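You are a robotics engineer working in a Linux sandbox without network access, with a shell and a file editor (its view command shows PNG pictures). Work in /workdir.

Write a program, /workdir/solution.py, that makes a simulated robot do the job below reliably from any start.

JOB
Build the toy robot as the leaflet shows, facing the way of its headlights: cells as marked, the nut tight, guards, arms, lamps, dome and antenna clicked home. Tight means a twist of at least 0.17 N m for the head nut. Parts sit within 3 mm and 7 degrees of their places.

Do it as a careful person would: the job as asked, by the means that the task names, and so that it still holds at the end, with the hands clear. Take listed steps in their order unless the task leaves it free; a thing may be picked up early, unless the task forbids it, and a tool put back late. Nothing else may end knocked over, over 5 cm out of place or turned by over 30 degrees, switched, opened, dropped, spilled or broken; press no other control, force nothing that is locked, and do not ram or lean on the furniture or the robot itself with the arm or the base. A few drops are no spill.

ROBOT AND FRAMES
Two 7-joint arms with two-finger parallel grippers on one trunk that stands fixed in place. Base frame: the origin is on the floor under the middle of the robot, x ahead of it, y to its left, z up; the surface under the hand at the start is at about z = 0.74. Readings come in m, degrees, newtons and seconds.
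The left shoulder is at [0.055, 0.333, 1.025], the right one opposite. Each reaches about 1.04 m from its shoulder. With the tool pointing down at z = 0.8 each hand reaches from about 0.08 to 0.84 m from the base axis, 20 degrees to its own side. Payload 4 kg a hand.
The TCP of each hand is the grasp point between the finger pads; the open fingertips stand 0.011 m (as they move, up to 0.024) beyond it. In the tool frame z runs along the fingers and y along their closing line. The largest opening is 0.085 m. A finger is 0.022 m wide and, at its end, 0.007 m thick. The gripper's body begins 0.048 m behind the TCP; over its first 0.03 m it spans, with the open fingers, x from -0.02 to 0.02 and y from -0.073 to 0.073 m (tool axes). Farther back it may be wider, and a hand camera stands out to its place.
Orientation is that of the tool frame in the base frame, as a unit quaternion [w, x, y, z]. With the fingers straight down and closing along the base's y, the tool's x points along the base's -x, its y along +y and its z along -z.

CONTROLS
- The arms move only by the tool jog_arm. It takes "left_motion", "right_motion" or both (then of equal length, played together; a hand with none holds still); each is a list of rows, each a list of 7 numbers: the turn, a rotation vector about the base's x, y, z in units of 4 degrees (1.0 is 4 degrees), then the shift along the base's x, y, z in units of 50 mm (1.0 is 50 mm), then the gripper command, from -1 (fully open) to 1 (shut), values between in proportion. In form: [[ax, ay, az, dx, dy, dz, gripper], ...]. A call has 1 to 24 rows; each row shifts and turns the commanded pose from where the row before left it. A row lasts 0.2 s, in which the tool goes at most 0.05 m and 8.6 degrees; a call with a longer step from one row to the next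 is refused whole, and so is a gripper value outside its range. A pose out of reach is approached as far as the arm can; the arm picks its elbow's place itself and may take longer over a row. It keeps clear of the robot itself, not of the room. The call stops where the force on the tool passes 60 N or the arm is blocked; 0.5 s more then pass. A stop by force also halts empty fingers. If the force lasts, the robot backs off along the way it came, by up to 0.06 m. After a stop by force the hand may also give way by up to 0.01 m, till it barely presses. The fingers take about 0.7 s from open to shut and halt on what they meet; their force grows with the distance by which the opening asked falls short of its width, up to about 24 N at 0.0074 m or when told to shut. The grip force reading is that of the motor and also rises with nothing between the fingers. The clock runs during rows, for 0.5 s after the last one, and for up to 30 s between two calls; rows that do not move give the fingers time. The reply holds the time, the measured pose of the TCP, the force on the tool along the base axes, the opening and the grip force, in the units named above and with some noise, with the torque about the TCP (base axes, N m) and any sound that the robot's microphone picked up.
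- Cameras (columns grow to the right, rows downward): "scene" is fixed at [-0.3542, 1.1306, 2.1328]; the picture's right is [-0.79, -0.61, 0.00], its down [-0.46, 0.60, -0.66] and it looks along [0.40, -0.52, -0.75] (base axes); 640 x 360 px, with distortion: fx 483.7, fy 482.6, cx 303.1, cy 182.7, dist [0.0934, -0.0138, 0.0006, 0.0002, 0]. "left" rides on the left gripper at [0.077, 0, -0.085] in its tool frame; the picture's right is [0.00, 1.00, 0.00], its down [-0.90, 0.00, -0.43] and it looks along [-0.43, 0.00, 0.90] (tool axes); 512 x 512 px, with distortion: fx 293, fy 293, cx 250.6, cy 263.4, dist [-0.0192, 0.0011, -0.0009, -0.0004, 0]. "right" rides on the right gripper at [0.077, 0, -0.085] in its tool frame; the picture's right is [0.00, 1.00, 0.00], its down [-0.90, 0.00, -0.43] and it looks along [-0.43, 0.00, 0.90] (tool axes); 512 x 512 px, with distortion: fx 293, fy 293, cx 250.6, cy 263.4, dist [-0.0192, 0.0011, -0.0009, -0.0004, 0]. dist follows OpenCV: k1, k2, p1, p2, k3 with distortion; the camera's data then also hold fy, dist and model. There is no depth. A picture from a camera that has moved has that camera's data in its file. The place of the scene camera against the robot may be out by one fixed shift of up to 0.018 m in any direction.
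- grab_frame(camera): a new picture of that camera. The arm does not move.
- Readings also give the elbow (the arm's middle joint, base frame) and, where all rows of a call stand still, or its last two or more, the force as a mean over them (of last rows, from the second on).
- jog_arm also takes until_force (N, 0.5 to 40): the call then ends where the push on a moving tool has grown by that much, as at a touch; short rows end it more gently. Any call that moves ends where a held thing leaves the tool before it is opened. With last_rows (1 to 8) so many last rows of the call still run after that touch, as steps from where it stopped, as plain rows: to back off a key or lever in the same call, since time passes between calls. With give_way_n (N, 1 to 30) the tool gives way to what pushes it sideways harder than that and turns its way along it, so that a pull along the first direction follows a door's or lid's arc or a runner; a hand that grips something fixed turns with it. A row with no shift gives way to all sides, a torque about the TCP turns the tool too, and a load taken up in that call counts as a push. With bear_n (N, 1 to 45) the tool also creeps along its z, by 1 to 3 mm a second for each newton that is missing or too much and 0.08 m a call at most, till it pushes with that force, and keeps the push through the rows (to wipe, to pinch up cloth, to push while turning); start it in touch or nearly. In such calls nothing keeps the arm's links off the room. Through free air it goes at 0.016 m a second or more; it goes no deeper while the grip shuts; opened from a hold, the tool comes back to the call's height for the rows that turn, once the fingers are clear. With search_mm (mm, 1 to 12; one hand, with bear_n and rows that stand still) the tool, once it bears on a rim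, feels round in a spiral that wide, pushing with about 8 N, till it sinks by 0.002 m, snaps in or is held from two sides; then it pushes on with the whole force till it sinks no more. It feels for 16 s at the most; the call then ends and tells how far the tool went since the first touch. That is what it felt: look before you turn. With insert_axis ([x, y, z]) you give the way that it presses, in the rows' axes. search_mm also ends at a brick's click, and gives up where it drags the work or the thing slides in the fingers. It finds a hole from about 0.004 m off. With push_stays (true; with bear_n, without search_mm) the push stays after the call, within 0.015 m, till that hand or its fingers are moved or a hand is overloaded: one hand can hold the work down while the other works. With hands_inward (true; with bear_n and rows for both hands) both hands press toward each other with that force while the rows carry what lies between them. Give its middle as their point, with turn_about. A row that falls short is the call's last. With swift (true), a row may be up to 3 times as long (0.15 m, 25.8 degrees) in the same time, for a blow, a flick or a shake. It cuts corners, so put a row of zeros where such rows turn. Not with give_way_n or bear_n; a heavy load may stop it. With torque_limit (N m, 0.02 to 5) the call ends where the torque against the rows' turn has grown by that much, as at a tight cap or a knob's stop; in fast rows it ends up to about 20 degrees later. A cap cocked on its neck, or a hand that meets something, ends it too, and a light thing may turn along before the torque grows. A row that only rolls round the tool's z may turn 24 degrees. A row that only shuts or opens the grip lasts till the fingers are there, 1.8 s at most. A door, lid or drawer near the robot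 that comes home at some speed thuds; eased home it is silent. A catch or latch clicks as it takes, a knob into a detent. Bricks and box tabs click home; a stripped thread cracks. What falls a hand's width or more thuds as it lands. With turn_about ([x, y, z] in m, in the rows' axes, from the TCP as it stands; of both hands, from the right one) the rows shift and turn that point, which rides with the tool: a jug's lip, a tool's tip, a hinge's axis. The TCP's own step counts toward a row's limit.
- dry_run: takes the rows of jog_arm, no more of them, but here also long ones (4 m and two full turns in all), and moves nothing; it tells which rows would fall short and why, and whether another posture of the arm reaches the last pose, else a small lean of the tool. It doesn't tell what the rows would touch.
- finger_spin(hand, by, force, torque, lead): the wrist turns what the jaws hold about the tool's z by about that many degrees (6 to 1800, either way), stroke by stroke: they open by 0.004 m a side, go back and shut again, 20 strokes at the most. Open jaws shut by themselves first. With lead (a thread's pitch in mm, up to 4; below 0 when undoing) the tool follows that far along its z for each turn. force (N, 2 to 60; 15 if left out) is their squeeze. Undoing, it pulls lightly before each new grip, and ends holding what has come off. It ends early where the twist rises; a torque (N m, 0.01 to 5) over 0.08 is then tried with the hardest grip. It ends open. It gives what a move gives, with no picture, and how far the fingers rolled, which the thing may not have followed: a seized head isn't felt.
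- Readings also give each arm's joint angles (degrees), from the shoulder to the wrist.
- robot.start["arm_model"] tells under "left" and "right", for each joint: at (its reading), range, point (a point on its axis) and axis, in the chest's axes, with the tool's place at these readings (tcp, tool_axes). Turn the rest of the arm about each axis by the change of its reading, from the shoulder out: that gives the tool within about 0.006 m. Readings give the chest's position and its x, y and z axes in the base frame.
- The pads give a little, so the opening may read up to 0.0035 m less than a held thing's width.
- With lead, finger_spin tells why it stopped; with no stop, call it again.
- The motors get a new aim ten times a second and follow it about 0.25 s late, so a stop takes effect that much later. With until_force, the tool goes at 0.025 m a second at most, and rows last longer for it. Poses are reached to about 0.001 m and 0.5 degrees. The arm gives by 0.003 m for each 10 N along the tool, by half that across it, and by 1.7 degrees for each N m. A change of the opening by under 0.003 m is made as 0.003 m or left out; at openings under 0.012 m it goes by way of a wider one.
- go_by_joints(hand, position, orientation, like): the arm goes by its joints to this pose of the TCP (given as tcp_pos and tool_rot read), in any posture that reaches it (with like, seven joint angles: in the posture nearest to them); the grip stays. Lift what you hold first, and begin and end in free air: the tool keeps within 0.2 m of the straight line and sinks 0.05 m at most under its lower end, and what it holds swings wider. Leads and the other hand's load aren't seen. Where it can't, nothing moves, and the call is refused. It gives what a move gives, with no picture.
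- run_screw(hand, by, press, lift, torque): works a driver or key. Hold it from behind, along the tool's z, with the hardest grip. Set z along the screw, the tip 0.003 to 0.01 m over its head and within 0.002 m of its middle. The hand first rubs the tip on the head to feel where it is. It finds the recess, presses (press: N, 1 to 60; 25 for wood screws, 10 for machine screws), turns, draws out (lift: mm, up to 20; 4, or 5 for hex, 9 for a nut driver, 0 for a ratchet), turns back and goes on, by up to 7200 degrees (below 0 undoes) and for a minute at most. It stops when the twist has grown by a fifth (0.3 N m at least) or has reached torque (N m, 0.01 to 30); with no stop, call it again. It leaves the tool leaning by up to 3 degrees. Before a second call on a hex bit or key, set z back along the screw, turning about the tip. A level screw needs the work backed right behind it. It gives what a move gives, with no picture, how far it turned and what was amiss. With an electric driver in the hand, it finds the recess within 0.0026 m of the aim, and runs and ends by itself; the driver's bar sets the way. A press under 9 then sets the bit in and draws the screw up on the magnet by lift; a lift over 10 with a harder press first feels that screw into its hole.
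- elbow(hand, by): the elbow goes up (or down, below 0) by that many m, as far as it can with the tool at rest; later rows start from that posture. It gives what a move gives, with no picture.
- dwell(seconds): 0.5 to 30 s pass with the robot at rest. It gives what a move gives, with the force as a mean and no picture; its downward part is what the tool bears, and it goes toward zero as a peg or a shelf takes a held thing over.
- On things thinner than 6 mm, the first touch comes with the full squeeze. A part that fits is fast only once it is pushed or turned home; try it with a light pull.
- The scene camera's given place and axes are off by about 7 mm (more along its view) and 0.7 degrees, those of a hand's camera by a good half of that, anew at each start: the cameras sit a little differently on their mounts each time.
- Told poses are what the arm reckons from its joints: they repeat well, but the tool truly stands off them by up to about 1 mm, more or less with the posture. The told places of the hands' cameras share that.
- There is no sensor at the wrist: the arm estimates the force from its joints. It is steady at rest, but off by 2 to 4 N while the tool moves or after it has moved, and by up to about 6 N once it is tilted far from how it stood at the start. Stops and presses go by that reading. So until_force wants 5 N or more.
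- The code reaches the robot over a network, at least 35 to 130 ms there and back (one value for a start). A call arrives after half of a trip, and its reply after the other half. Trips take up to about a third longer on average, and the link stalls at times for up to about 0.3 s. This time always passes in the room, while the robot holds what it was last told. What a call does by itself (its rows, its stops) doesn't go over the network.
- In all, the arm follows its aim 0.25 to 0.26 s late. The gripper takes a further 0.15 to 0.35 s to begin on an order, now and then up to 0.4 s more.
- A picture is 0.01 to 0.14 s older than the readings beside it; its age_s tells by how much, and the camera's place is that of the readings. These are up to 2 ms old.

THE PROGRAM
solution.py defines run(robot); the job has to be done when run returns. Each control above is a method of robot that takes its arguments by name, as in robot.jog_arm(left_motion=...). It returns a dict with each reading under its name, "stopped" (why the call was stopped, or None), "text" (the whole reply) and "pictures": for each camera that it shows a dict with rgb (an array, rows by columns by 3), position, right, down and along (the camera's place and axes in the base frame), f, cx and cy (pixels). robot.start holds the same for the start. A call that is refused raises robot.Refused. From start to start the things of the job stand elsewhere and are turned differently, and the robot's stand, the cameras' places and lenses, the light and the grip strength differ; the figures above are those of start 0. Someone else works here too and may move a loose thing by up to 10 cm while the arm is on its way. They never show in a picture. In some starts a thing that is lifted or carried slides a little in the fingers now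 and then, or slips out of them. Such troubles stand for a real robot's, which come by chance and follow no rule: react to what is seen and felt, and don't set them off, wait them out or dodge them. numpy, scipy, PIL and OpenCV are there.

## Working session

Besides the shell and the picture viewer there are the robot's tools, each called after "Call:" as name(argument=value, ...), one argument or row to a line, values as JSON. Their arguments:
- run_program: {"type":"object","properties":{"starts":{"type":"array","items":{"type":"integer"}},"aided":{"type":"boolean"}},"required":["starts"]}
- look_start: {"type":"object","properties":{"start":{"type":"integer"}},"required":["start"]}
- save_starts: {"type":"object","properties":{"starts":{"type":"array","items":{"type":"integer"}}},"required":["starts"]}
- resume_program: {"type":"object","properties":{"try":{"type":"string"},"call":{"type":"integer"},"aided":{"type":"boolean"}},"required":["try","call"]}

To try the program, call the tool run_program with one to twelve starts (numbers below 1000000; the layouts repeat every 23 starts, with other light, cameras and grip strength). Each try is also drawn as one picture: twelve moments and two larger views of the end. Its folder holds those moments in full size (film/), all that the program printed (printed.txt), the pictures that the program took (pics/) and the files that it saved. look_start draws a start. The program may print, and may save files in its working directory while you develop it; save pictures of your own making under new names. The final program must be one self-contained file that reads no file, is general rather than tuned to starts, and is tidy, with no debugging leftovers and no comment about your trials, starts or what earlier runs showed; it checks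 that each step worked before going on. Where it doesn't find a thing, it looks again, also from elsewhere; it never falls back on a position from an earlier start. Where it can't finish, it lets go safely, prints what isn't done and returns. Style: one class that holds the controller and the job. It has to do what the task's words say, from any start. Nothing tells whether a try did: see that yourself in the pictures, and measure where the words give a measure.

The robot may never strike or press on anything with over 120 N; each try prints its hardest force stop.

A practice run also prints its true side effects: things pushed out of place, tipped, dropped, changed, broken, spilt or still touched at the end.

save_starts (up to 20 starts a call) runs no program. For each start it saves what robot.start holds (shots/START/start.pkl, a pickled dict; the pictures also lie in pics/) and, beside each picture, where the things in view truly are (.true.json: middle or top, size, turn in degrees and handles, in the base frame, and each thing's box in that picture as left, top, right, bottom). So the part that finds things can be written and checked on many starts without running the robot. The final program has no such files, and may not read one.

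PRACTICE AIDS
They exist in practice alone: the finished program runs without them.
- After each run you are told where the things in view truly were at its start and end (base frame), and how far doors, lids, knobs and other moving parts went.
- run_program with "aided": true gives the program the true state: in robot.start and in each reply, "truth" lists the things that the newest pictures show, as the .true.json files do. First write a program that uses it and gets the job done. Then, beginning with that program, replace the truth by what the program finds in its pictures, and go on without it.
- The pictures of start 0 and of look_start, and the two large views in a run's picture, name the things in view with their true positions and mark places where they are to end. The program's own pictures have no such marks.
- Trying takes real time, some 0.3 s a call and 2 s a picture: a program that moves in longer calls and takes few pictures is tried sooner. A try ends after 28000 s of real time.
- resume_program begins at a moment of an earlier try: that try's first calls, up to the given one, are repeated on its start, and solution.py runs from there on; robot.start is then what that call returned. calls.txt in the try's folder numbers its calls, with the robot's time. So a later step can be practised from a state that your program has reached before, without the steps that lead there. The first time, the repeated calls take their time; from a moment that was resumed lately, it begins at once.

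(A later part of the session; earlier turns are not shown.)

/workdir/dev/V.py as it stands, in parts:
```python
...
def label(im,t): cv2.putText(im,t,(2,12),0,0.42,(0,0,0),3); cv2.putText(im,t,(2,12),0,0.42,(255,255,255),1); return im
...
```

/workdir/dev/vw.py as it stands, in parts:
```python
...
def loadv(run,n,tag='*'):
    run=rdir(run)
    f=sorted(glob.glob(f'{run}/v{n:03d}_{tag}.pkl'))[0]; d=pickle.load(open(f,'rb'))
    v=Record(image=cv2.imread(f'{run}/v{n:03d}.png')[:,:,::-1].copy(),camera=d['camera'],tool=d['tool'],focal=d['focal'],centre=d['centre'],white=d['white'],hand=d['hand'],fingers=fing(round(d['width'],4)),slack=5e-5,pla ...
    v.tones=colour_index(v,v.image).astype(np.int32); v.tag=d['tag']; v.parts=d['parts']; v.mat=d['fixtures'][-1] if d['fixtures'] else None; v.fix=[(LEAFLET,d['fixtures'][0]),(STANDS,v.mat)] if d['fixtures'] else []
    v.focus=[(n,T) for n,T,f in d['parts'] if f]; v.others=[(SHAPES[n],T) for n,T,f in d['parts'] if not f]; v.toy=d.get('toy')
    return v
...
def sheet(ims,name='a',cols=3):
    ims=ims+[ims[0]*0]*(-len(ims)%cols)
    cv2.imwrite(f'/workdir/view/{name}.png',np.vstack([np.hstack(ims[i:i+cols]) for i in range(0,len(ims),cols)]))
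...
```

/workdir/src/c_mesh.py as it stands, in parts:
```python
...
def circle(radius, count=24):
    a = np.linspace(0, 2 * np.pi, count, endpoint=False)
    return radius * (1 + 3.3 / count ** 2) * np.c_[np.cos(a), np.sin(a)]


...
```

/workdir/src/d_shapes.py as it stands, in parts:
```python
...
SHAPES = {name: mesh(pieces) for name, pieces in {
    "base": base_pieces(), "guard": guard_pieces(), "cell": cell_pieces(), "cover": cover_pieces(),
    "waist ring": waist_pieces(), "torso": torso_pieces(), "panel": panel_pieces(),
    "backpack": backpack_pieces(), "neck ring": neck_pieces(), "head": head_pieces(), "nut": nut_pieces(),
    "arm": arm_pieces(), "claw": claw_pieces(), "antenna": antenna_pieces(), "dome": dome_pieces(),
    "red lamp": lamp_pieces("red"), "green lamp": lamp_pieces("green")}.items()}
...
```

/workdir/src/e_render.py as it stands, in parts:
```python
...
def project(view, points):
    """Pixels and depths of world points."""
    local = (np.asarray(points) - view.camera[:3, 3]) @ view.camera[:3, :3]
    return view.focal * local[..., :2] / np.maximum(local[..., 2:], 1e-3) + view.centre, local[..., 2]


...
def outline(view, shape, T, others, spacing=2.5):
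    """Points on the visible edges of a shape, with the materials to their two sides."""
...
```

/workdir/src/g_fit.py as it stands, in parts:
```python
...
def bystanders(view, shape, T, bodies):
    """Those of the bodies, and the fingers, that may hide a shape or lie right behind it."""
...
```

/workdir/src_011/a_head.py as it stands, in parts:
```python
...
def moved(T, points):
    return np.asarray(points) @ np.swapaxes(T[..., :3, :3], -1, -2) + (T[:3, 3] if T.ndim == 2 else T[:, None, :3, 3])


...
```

View /workdir/view/a.png

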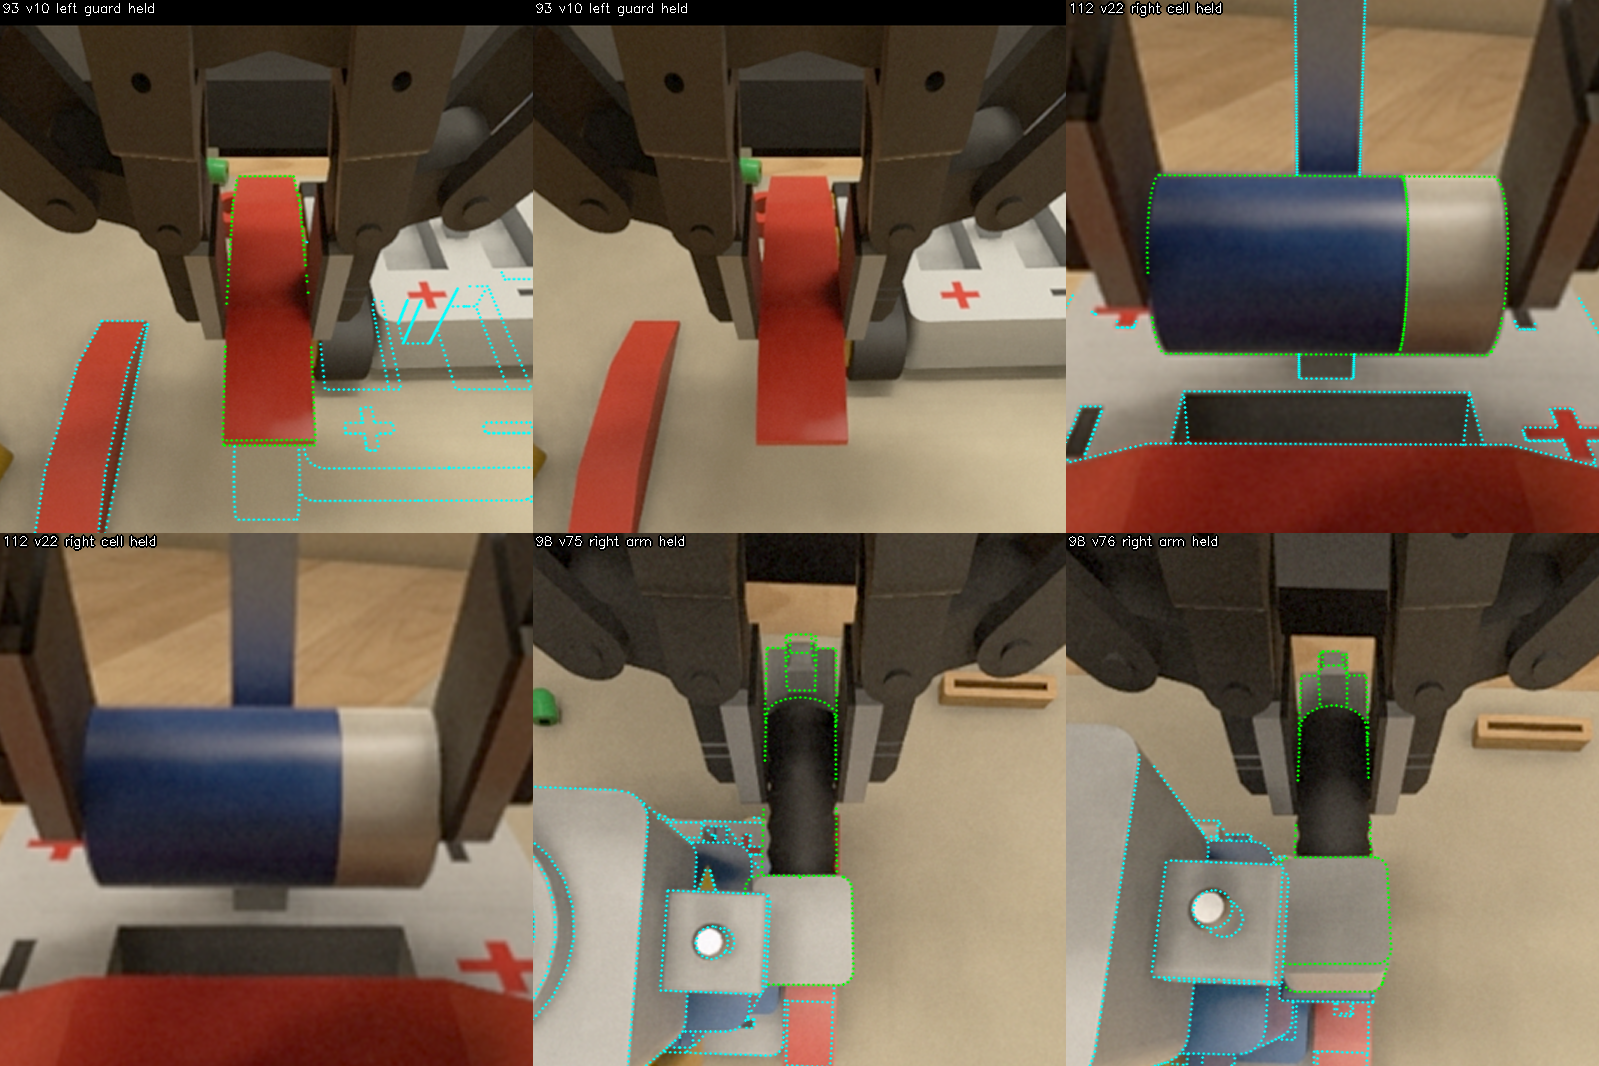

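```bash
cd /workdir/dev; python lg.py 012_start98 arm -v | cut -c1-150; python lg.py 012_start113 arm -v | cut -c1-150;  ./py vw.py size=400 98:74,74p,75p,76p,80,81,82,83
```

```text
##### 012_start98
== left arm  #527 t=1297 cpu=281
 take arm left cost 1.9 lean 18/18 open 28 at [0.45 -0.09 0.75] up 0->0 tip [40. 0. 8.]
 v66 inspect [-0.5 0.3 0.4 | -0.1 0.2 0.0] m=1.01 lead 1.5 6.1 plain 
 v67 held [-0.3 -0.1 -0.2 | 0.2 -0.4 -0.0] m=0.84 n=141
 v67 toy [1.2 -0.3 -0.8 | -0.1 -0.1 0.2] m=0.99 parent [-0.0 -0.1 -0.1 | -0.0 -0.2 0.1] m=0.73
 v68 held [0.1 0.1 -0.2 | -0.0 0.5 -0.1] m=0.85 n=126
 v68 toy [0.1 -0.0 0.2 | 0.0 -0.0 0.0] m=0.92 parent [-0.1 -0.0 -0.1 | -0.0 -0.2 -0.5] m=0.65
 v69 held [0.0 0.0 -0.0 | -0.2 0.0 -0.1] m=0.88 n=127
 v69 toy [-0.3 0.1 0.2 | 0.0 0.1 -0.1] m=0.92 parent [0.0 0.1 0.1 | -0.2 0.2 0.5] m=0.72
 lowered to 1.3  F [4.5 -2.6 5. ]
 v70 toy [0.5 -0.2 -0.3 | -0.1 -0.0 -0.2] m=0.96 parent [0.0 0.1 0.3 | 0.0 0.1 0.3] m=0.65
 v70 CHECK left arm home=True fast=False [-0.8 0.2 1.7 | -0.2 1.6 -0.3] m=0.96 lead 2.8 ev 2988
 PRESS
 v71 toy [-0.2 1.8 0.3 | 0.5 -0.1 -0.0] m=0.81 parent [0.2 0.6 -0.1 | -0.1 -0.2 0.3] m=0.79
 #573 t=1380 {bear_n: 24} F=[-3.9 1.1 24.2] z=928.8 w=0.0 | heard: snap
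 pressed True left cost 2.5 lean 0
 v72 toy [0.0 -0.1 -0.0 | -0.5 -0.0 -0.0] m=0.94 parent [0.3 -0.6 0.3 | 0.3 -0.4 -0.0] m=0.82
 v72 CHECK left arm home=True fast=True [-1.0 -0.8 1.0 | -0.6 0.9 -0.0] m=1.08 lead 12.3 ev 1367
== right arm  #576 t=1384 cpu=289
 take arm left cost 1.9 lean 19/17 open 28 at [0.35 -0.22 0.75] up 1->1 tip [40. 0. 7.]
 v73 inspect [0.6 0.4 -0.2 | 0.9 -0.2 0.2] m=1.03 lead 2.1 3.1 plain 
 v74 held [1.1 -0.1 -0.5 | 0.1 -0.1 0.0] m=0.87 n=148
 v74 toy [0.2 -1.1 -0.5 | 0.0 0.1 -0.0] m=1.00 parent [-0.4 -0.1 -0.1 | -0.1 0.2 0.0] m=0.81
 v75 held [2.0 0.5 -5.7 | -0.1 6.9 0.8] m=0.86 n=138
 v75 toy [-0.2 -0.2 -0.0 | -0.1 0.0 0.1] m=0.96 parent [0.1 0.0 -0.0 | 0.1 -0.1 -0.1] m=0.77
 v76 held [-2.4 -0.2 -1.4 | 0.6 12.5 -0.2] m=0.96 n=134
 v76 toy [0.1 0.3 -0.1 | 0.1 0.0 0.1] m=0.91 parent [-0.1 -0.2 -0.2 | -0.1 0.5 -0.9] m=0.83
 !! (the arm has shifted too far in the fingers) lower, align
== right arm  #610 t=1442 cpu=294
 SET DOWN arm [0.39 -0.05 0.75]
 v77 held [-1.2 -0.2 1.5 | -0.0 -1.2 -0.3] m=0.93 n=153
 v78 inspect [-0.4 -0.2 0.3 | -0.6 0.2 -0.0] m=0.96 lead 2.7 plain 
 take arm right cost 2.1 lean 18/18 open 28 at [0.39 -0.05 0.75] up 1->0 tip [40. 0. 7.]
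 v79 inspect [1.2 -0.0 3.0 | 0.1 4.0 0.2] m=1.01 lead 2.5 5.0 plain 
 v80 held [-0.1 -0.2 0.8 | -0.3 -1.2 -0.4] m=0.89 n=156
 v80 toy [-1.0 0.3 0.4 | 0.1 0.1 -0.1] m=1.00 parent [-0.5 0.1 0.1 | -0.1 0.0 0.8] m=0.78
 v81 held [3.1 0.4 -5.3 | 0.0 4.5 0.7] m=0.86 n=145
 v81 toy [0.2 0.0 0.0 | -0.0 -0.0 -0.0] m=0.94 parent [0.1 -0.0 0.1 | 0.0 -0.3 0.5] m=0.75
 v82 held [-1.7 -0.1 -1.1 | 0.4 10.8 -0.0] m=0.89 n=148
 v82 toy [0.4 -0.2 -0.2 | -0.0 0.1 0.1] m=0.88 parent [0.2 -0.3 0.4 | -0.1 -0.0 -0.3] m=0.76
 lowered to 16.1  F [1.6 1. 2.6]
 v83 held [0.2 -0.0 -1.0 | -0.0 1.8 0.2] m=0.93 n=145
 v83 toy [-0.4 -0.0 -0.2 | -0.0 0.0 0.1] m=0.80 parent [-0.4 0.2 0.0 | 0.1 0.3 -0.1] m=0.60
 v84 held [0.2 -0.1 -0.4 | -0.0 -0.6 -0.3] m=0.93 n=153
 v84 toy [0.2 0.0 -0.0 | -0.0 0.0 0.0] m=0.81 parent [0.1 0.0 -0.6 | -0.0 -0.1 -0.3] m=0.56
 lowered to 0.4  F [3.3 0.2 3.3]
 v85 toy [0.0 0.2 0.8 | 0.2 -0.0 0.4] m=0.81 parent [0.2 -0.2 0.1 | -0.1 -0.0 -0.2] m=0.52
 v85 CHECK right arm home=True fast=False [-0.9 -0.1 1.2 | -0.4 2.9 0.2] m=0.98 lead 2.9 ev 3870
 PRESS
 v86 toy [1.4 0.8 0.2 | -0.1 -0.3 -0.4] m=0.93 parent [-0.2 -0.1 -0.2 | -0.4 0.0 0.3] m=0.79
 #691 t=1582 {bear_n: 24} F=[-4.4 -0.2 23.8] z=928.8 w=0.0 | heard: snap
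 pressed True left cost 2.5 lean 0
 v87 toy [-0.4 -0.0 -0.0 | -0.0 -0.0 0.3] m=0.94 parent [0.3 -0.2 -0.2 | 0.3 0.2 -0.7] m=0.83
 v87 CHECK right arm home=True fast=True [0.5 -0.0 -0.2 | -0.2 2.3 1.8] m=1.09 lead 13.0 ev 2504
##### 012_start113
== left arm  #460 t=1119 cpu=212
 take arm right cost 3.0 lean 1/0 open 29 at [0.43 -0.01 0.75] up 1->0 tip [63. 0. 2.]
 v59 inspect [-0.3 -0.0 4.8 | 3.4 -0.9 -0.1] m=1.06 lead 2.5 3.8 plain 
 v60 held [0.1 -0.1 1.2 | -0.8 1.7 -0.3] m=0.85 n=169
 v60 toy [0.2 0.6 0.0 | 0.0 0.0 -0.2] m=0.98 parent [-0.2 0.1 -0.1 | 0.1 0.1 0.2] m=0.75
 v61 held [-0.4 0.2 -0.4 | 0.3 0.3 0.2] m=0.92 n=159
 v61 toy [0.3 -0.1 0.2 | -0.0 0.1 -0.1] m=0.91 parent [0.2 0.2 0.1 | 0.2 -0.0 0.2] m=0.60
 v62 held [0.3 -0.1 -2.0 | 0.6 1.0 0.1] m=0.94 n=161
 v62 toy [0.1 -0.0 0.0 | 0.0 -0.1 -0.2] m=0.91 parent [0.0 -0.0 0.1 | -0.3 -0.0 0.0] m=0.76
 lowered to 12.9  F [-3.5 0.9 8.2]
 v63 held [-0.0 -0.0 -0.4 | 0.1 0.4 -0.1] m=0.92 n=163
 v63 toy [-0.0 0.1 -0.3 | -0.0 0.0 -0.1] m=0.94 parent [-0.1 -0.2 -0.1 | -0.1 -0.1 -0.6] m=0.79
 v64 held [0.0 0.0 -0.1 | -0.1 0.1 -0.1] m=0.92 n=156
 v64 toy [-0.1 0.1 0.1 | 0.0 -0.0 0.0] m=0.92 parent [0.0 0.1 -0.2 | 0.1 0.0 -0.1] m=0.77
 lowered to 13.2  F [-1. 0.4 6.2]
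 v65 held [-0.0 -0.0 0.0 | -0.1 0.0 0.0] m=0.92 n=155
 v65 toy [-0.0 -0.3 -0.1 | -0.0 0.0 -0.1] m=0.93 parent [-0.1 -0.1 0.1 | -0.0 -0.0 -0.0] m=0.78
 v66 held [-0.0 -0.0 0.0 | 0.1 -0.0 0.0] m=0.93 n=155
 v66 toy [0.1 0.2 0.3 | -0.0 -0.0 0.1] m=0.91 parent [-0.0 0.0 -0.1 | -0.0 0.0 -0.1] m=0.78
 lowered to 14.4 peck [0.9 0. 15. ] F [0.1 -0.7 6.4]
 v67 held [-0.0 0.0 -0.1 | -0.1 0.2 -0.0] m=0.94 n=157
 v67 toy [0.2 0.1 -0.3 | 0.0 -0.0 -0.0] m=0.92 parent [-0.2 -0.0 -0.1 | 0.1 0.0 -0.0] m=0.80
 v68 held [0.1 0.0 -0.3 | -0.0 0.3 -0.0] m=0.92 n=162
 v68 toy [-0.1 -0.3 0.1 | -0.0 -0.0 0.0] m=0.93 parent [0.0 -0.1 -0.8 | 0.0 -0.0 -0.0] m=0.75
 lowered to 3.4 peck [-0.9 0. -15. ] F [-2.6 0. 7.3]
 v69 toy [0.1 0.4 -0.0 | 0.0 -0.0 0.1] m=0.86 parent [0.1 0.1 0.4 | 0.0 0.2 0.4] m=0.60
 v69 CHECK left arm home=True fast=False [-0.9 -0.1 1.9 | 0.3 2.1 -0.1] m=0.94 lead 3.4 ev 3900
 PRESS
 v70 toy [-1.1 -0.2 -0.1 | 0.2 0.0 0.2] m=0.92 parent [-0.0 -0.3 -0.1 | -0.2 -0.1 -0.6] m=0.72
 #548 t=1270 {bear_n: 24} F=[-7.7 -4.4 24.7] z=925.0 w=0.0 | heard: snap
 pressed True right cost 3.4 lean 45
 v71 toy [0.4 0.2 0.4 | -0.0 -0.3 -0.0] m=0.95 parent [0.3 -0.1 -0.1 | 0.0 -0.1 -0.0] m=0.85
 v71 CHECK left arm home=True fast=True [-1.4 0.8 1.2 | -0.1 0.4 -0.0] m=0.97 lead 12.1 ev 2639
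== right arm  #551 t=1274 cpu=225
 take arm right cost 3.2 lean 22/18 open 28 at [0.63 -0.38 0.75] up 4->0 tip [40. 0. 8.]
 v72 inspect [0.9 -1.4 0.9 | -1.4 2.3 -2.5] m=1.00 lead 1.4 1.7 plain 
 v73 held [-0.6 -0.2 0.6 | 0.4 -0.4 -0.1] m=0.90 n=135
 v73 toy [1.0 0.5 0.2 | 0.1 0.2 -0.1] m=0.98 parent [-0.2 0.2 0.3 | -0.1 -0.1 0.2] m=0.75
 v74 held [-0.2 -0.1 0.3 | 0.5 -0.4 0.1] m=0.90 n=121
 v74 toy [0.1 -0.1 -0.3 | -0.0 0.0 -0.0] m=0.94 parent [-0.2 -0.0 -0.2 | -0.1 0.3 0.0] m=0.80
 v75 held [-3.7 -0.1 3.4 | -0.6 0.7 -0.5] m=0.96 n=122
 v75 toy [-0.0 0.3 -0.1 | 0.0 0.0 -0.1] m=0.91 parent [-0.1 -0.1 -0.0 | -0.1 0.0 0.4] m=0.72
 lowered to -1.0  F [3.7 -2.9 1.2]
 v76 toy [0.2 -0.4 -0.2 | -0.0 -0.0 0.1] m=0.93 parent [0.2 0.0 0.1 | 0.0 -0.0 -0.6] m=0.62
 v76 CHECK right arm home=True fast=False [-0.9 0.1 2.7 | 0.5 2.6 0.3] m=1.00 lead 3.9 ev 2661
 PRESS
 v77 toy [-1.3 -1.3 -0.3 | -0.2 -0.0 0.2] m=0.90 parent [-0.3 0.0 0.3 | -0.0 -0.3 -0.4] m=0.82
 #603 t=1378 {bear_n: 24} F=[-4. 5.5 24.3] z=928.8 w=0.0 | heard: snap
 pressed True left cost 2.5 lean 0
 v78 toy [0.2 0.1 0.2 | 0.0 -0.0 -0.1] m=0.90 parent [-0.0 0.1 0.5 | 0.0 -0.1 -0.1] m=0.85
 v78 CHECK right arm home=True fast=True [1.0 0.1 -0.8 | 1.5 0.2 0.7] m=1.04 lead 14.5 ev 2269
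```

View /workdir/view/a.png

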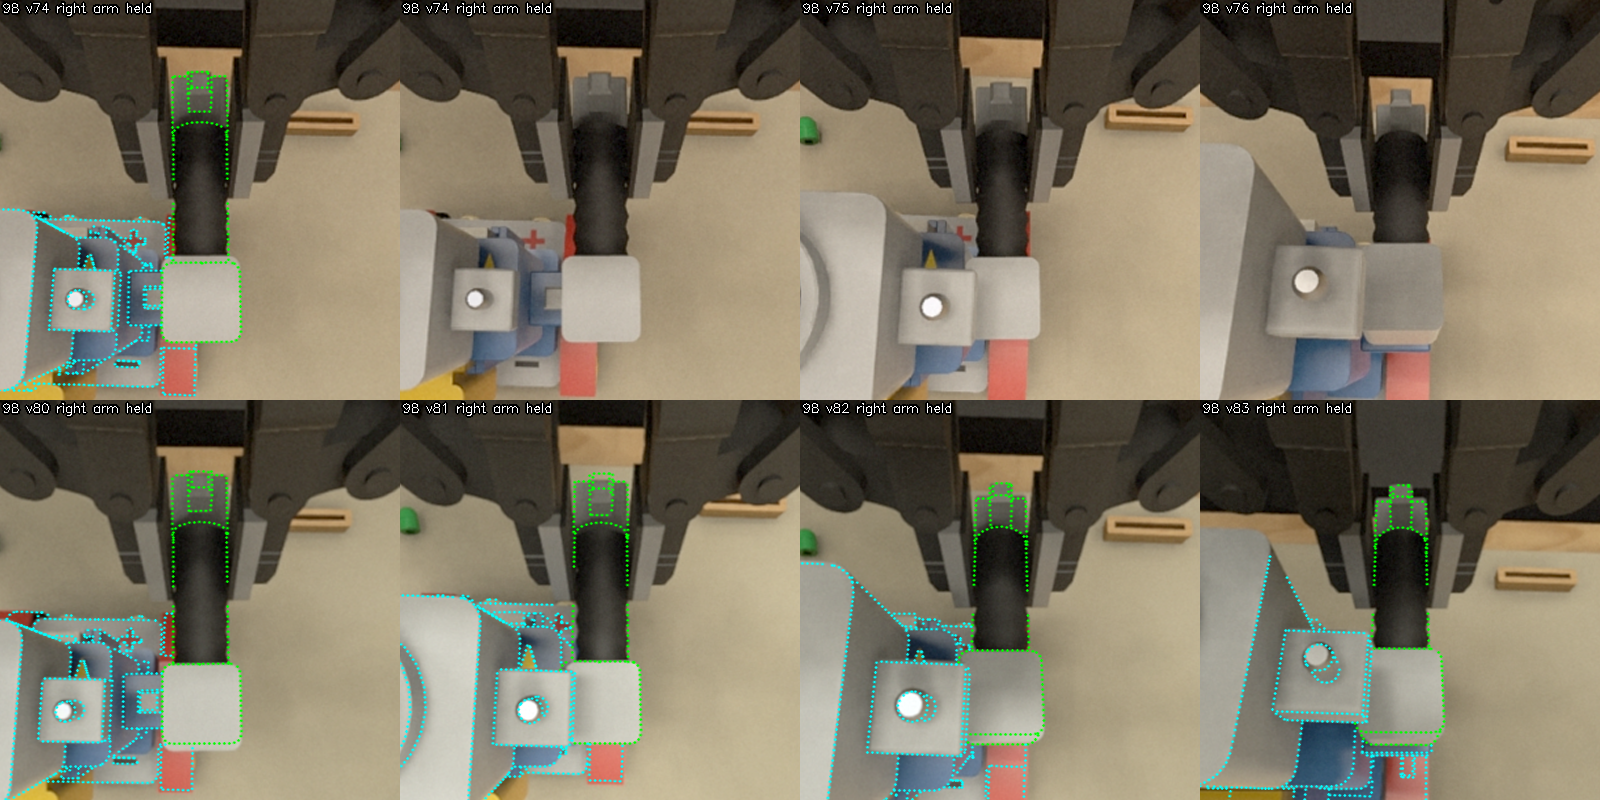

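```bash
cd /workdir/dev; cat > raw.py <<'E'
# raw.py run:n,n x0 x1 y0 y1 [o]  fixed pixel crops, optional overlay
from vw import *
x0,x1,y0,y1=map(int,sys.argv[2:6]); ims=[]; s=int(os.environ.get('S',4))
for a in sys.argv[1].split('+'):
  run,ns=a.split(':')
  for n in map(int,ns.split(',')):
    v=loadv(run,n); im=cv2.resize((255*(v.image[y0:y1,x0:x1,::-1]/255.)**.6).astype(np.uint8),None,fx=s,fy=s,interpolation=cv2.INTER_CUBIC)
    if len(sys.argv)>6 and v.focus:
        sh,T=SHAPES[v.focus[0][0]],v.focus[0][1]; o=outline(v,sh,T,bystanders(v,sh,T,v.others),1.5)
        for p in (project(v,moved(T,o.points))[0]-(x0,y0)+.5)*s-.5: cv2.circle(im,(int(p[0]*16),int(p[1]*16)),10,(0,255,0),-1,cv2.LINE_AA,4)
    ims.append(label(np.ascontiguousarray(im[::-1,::-1]),f'{run} v{n}'))
sheet(ims,'a',min(len(ims),1600//ims[0].shape[1]))
E
./py raw.py 98:74,75,76,80,81,82 218 284 130 340 o; cp ../view/a.png ../view/b.png; ./py raw.py 98:74,75,76,80,81,82 218 284 130 340; python -c "
import cv2,numpy as np
cv2.imwrite('/workdir/view/a.png',np.vstack([cv2.imread('/workdir/view/%s.png'%n) for n in 'ab']))"
```

```text
(no output)
```

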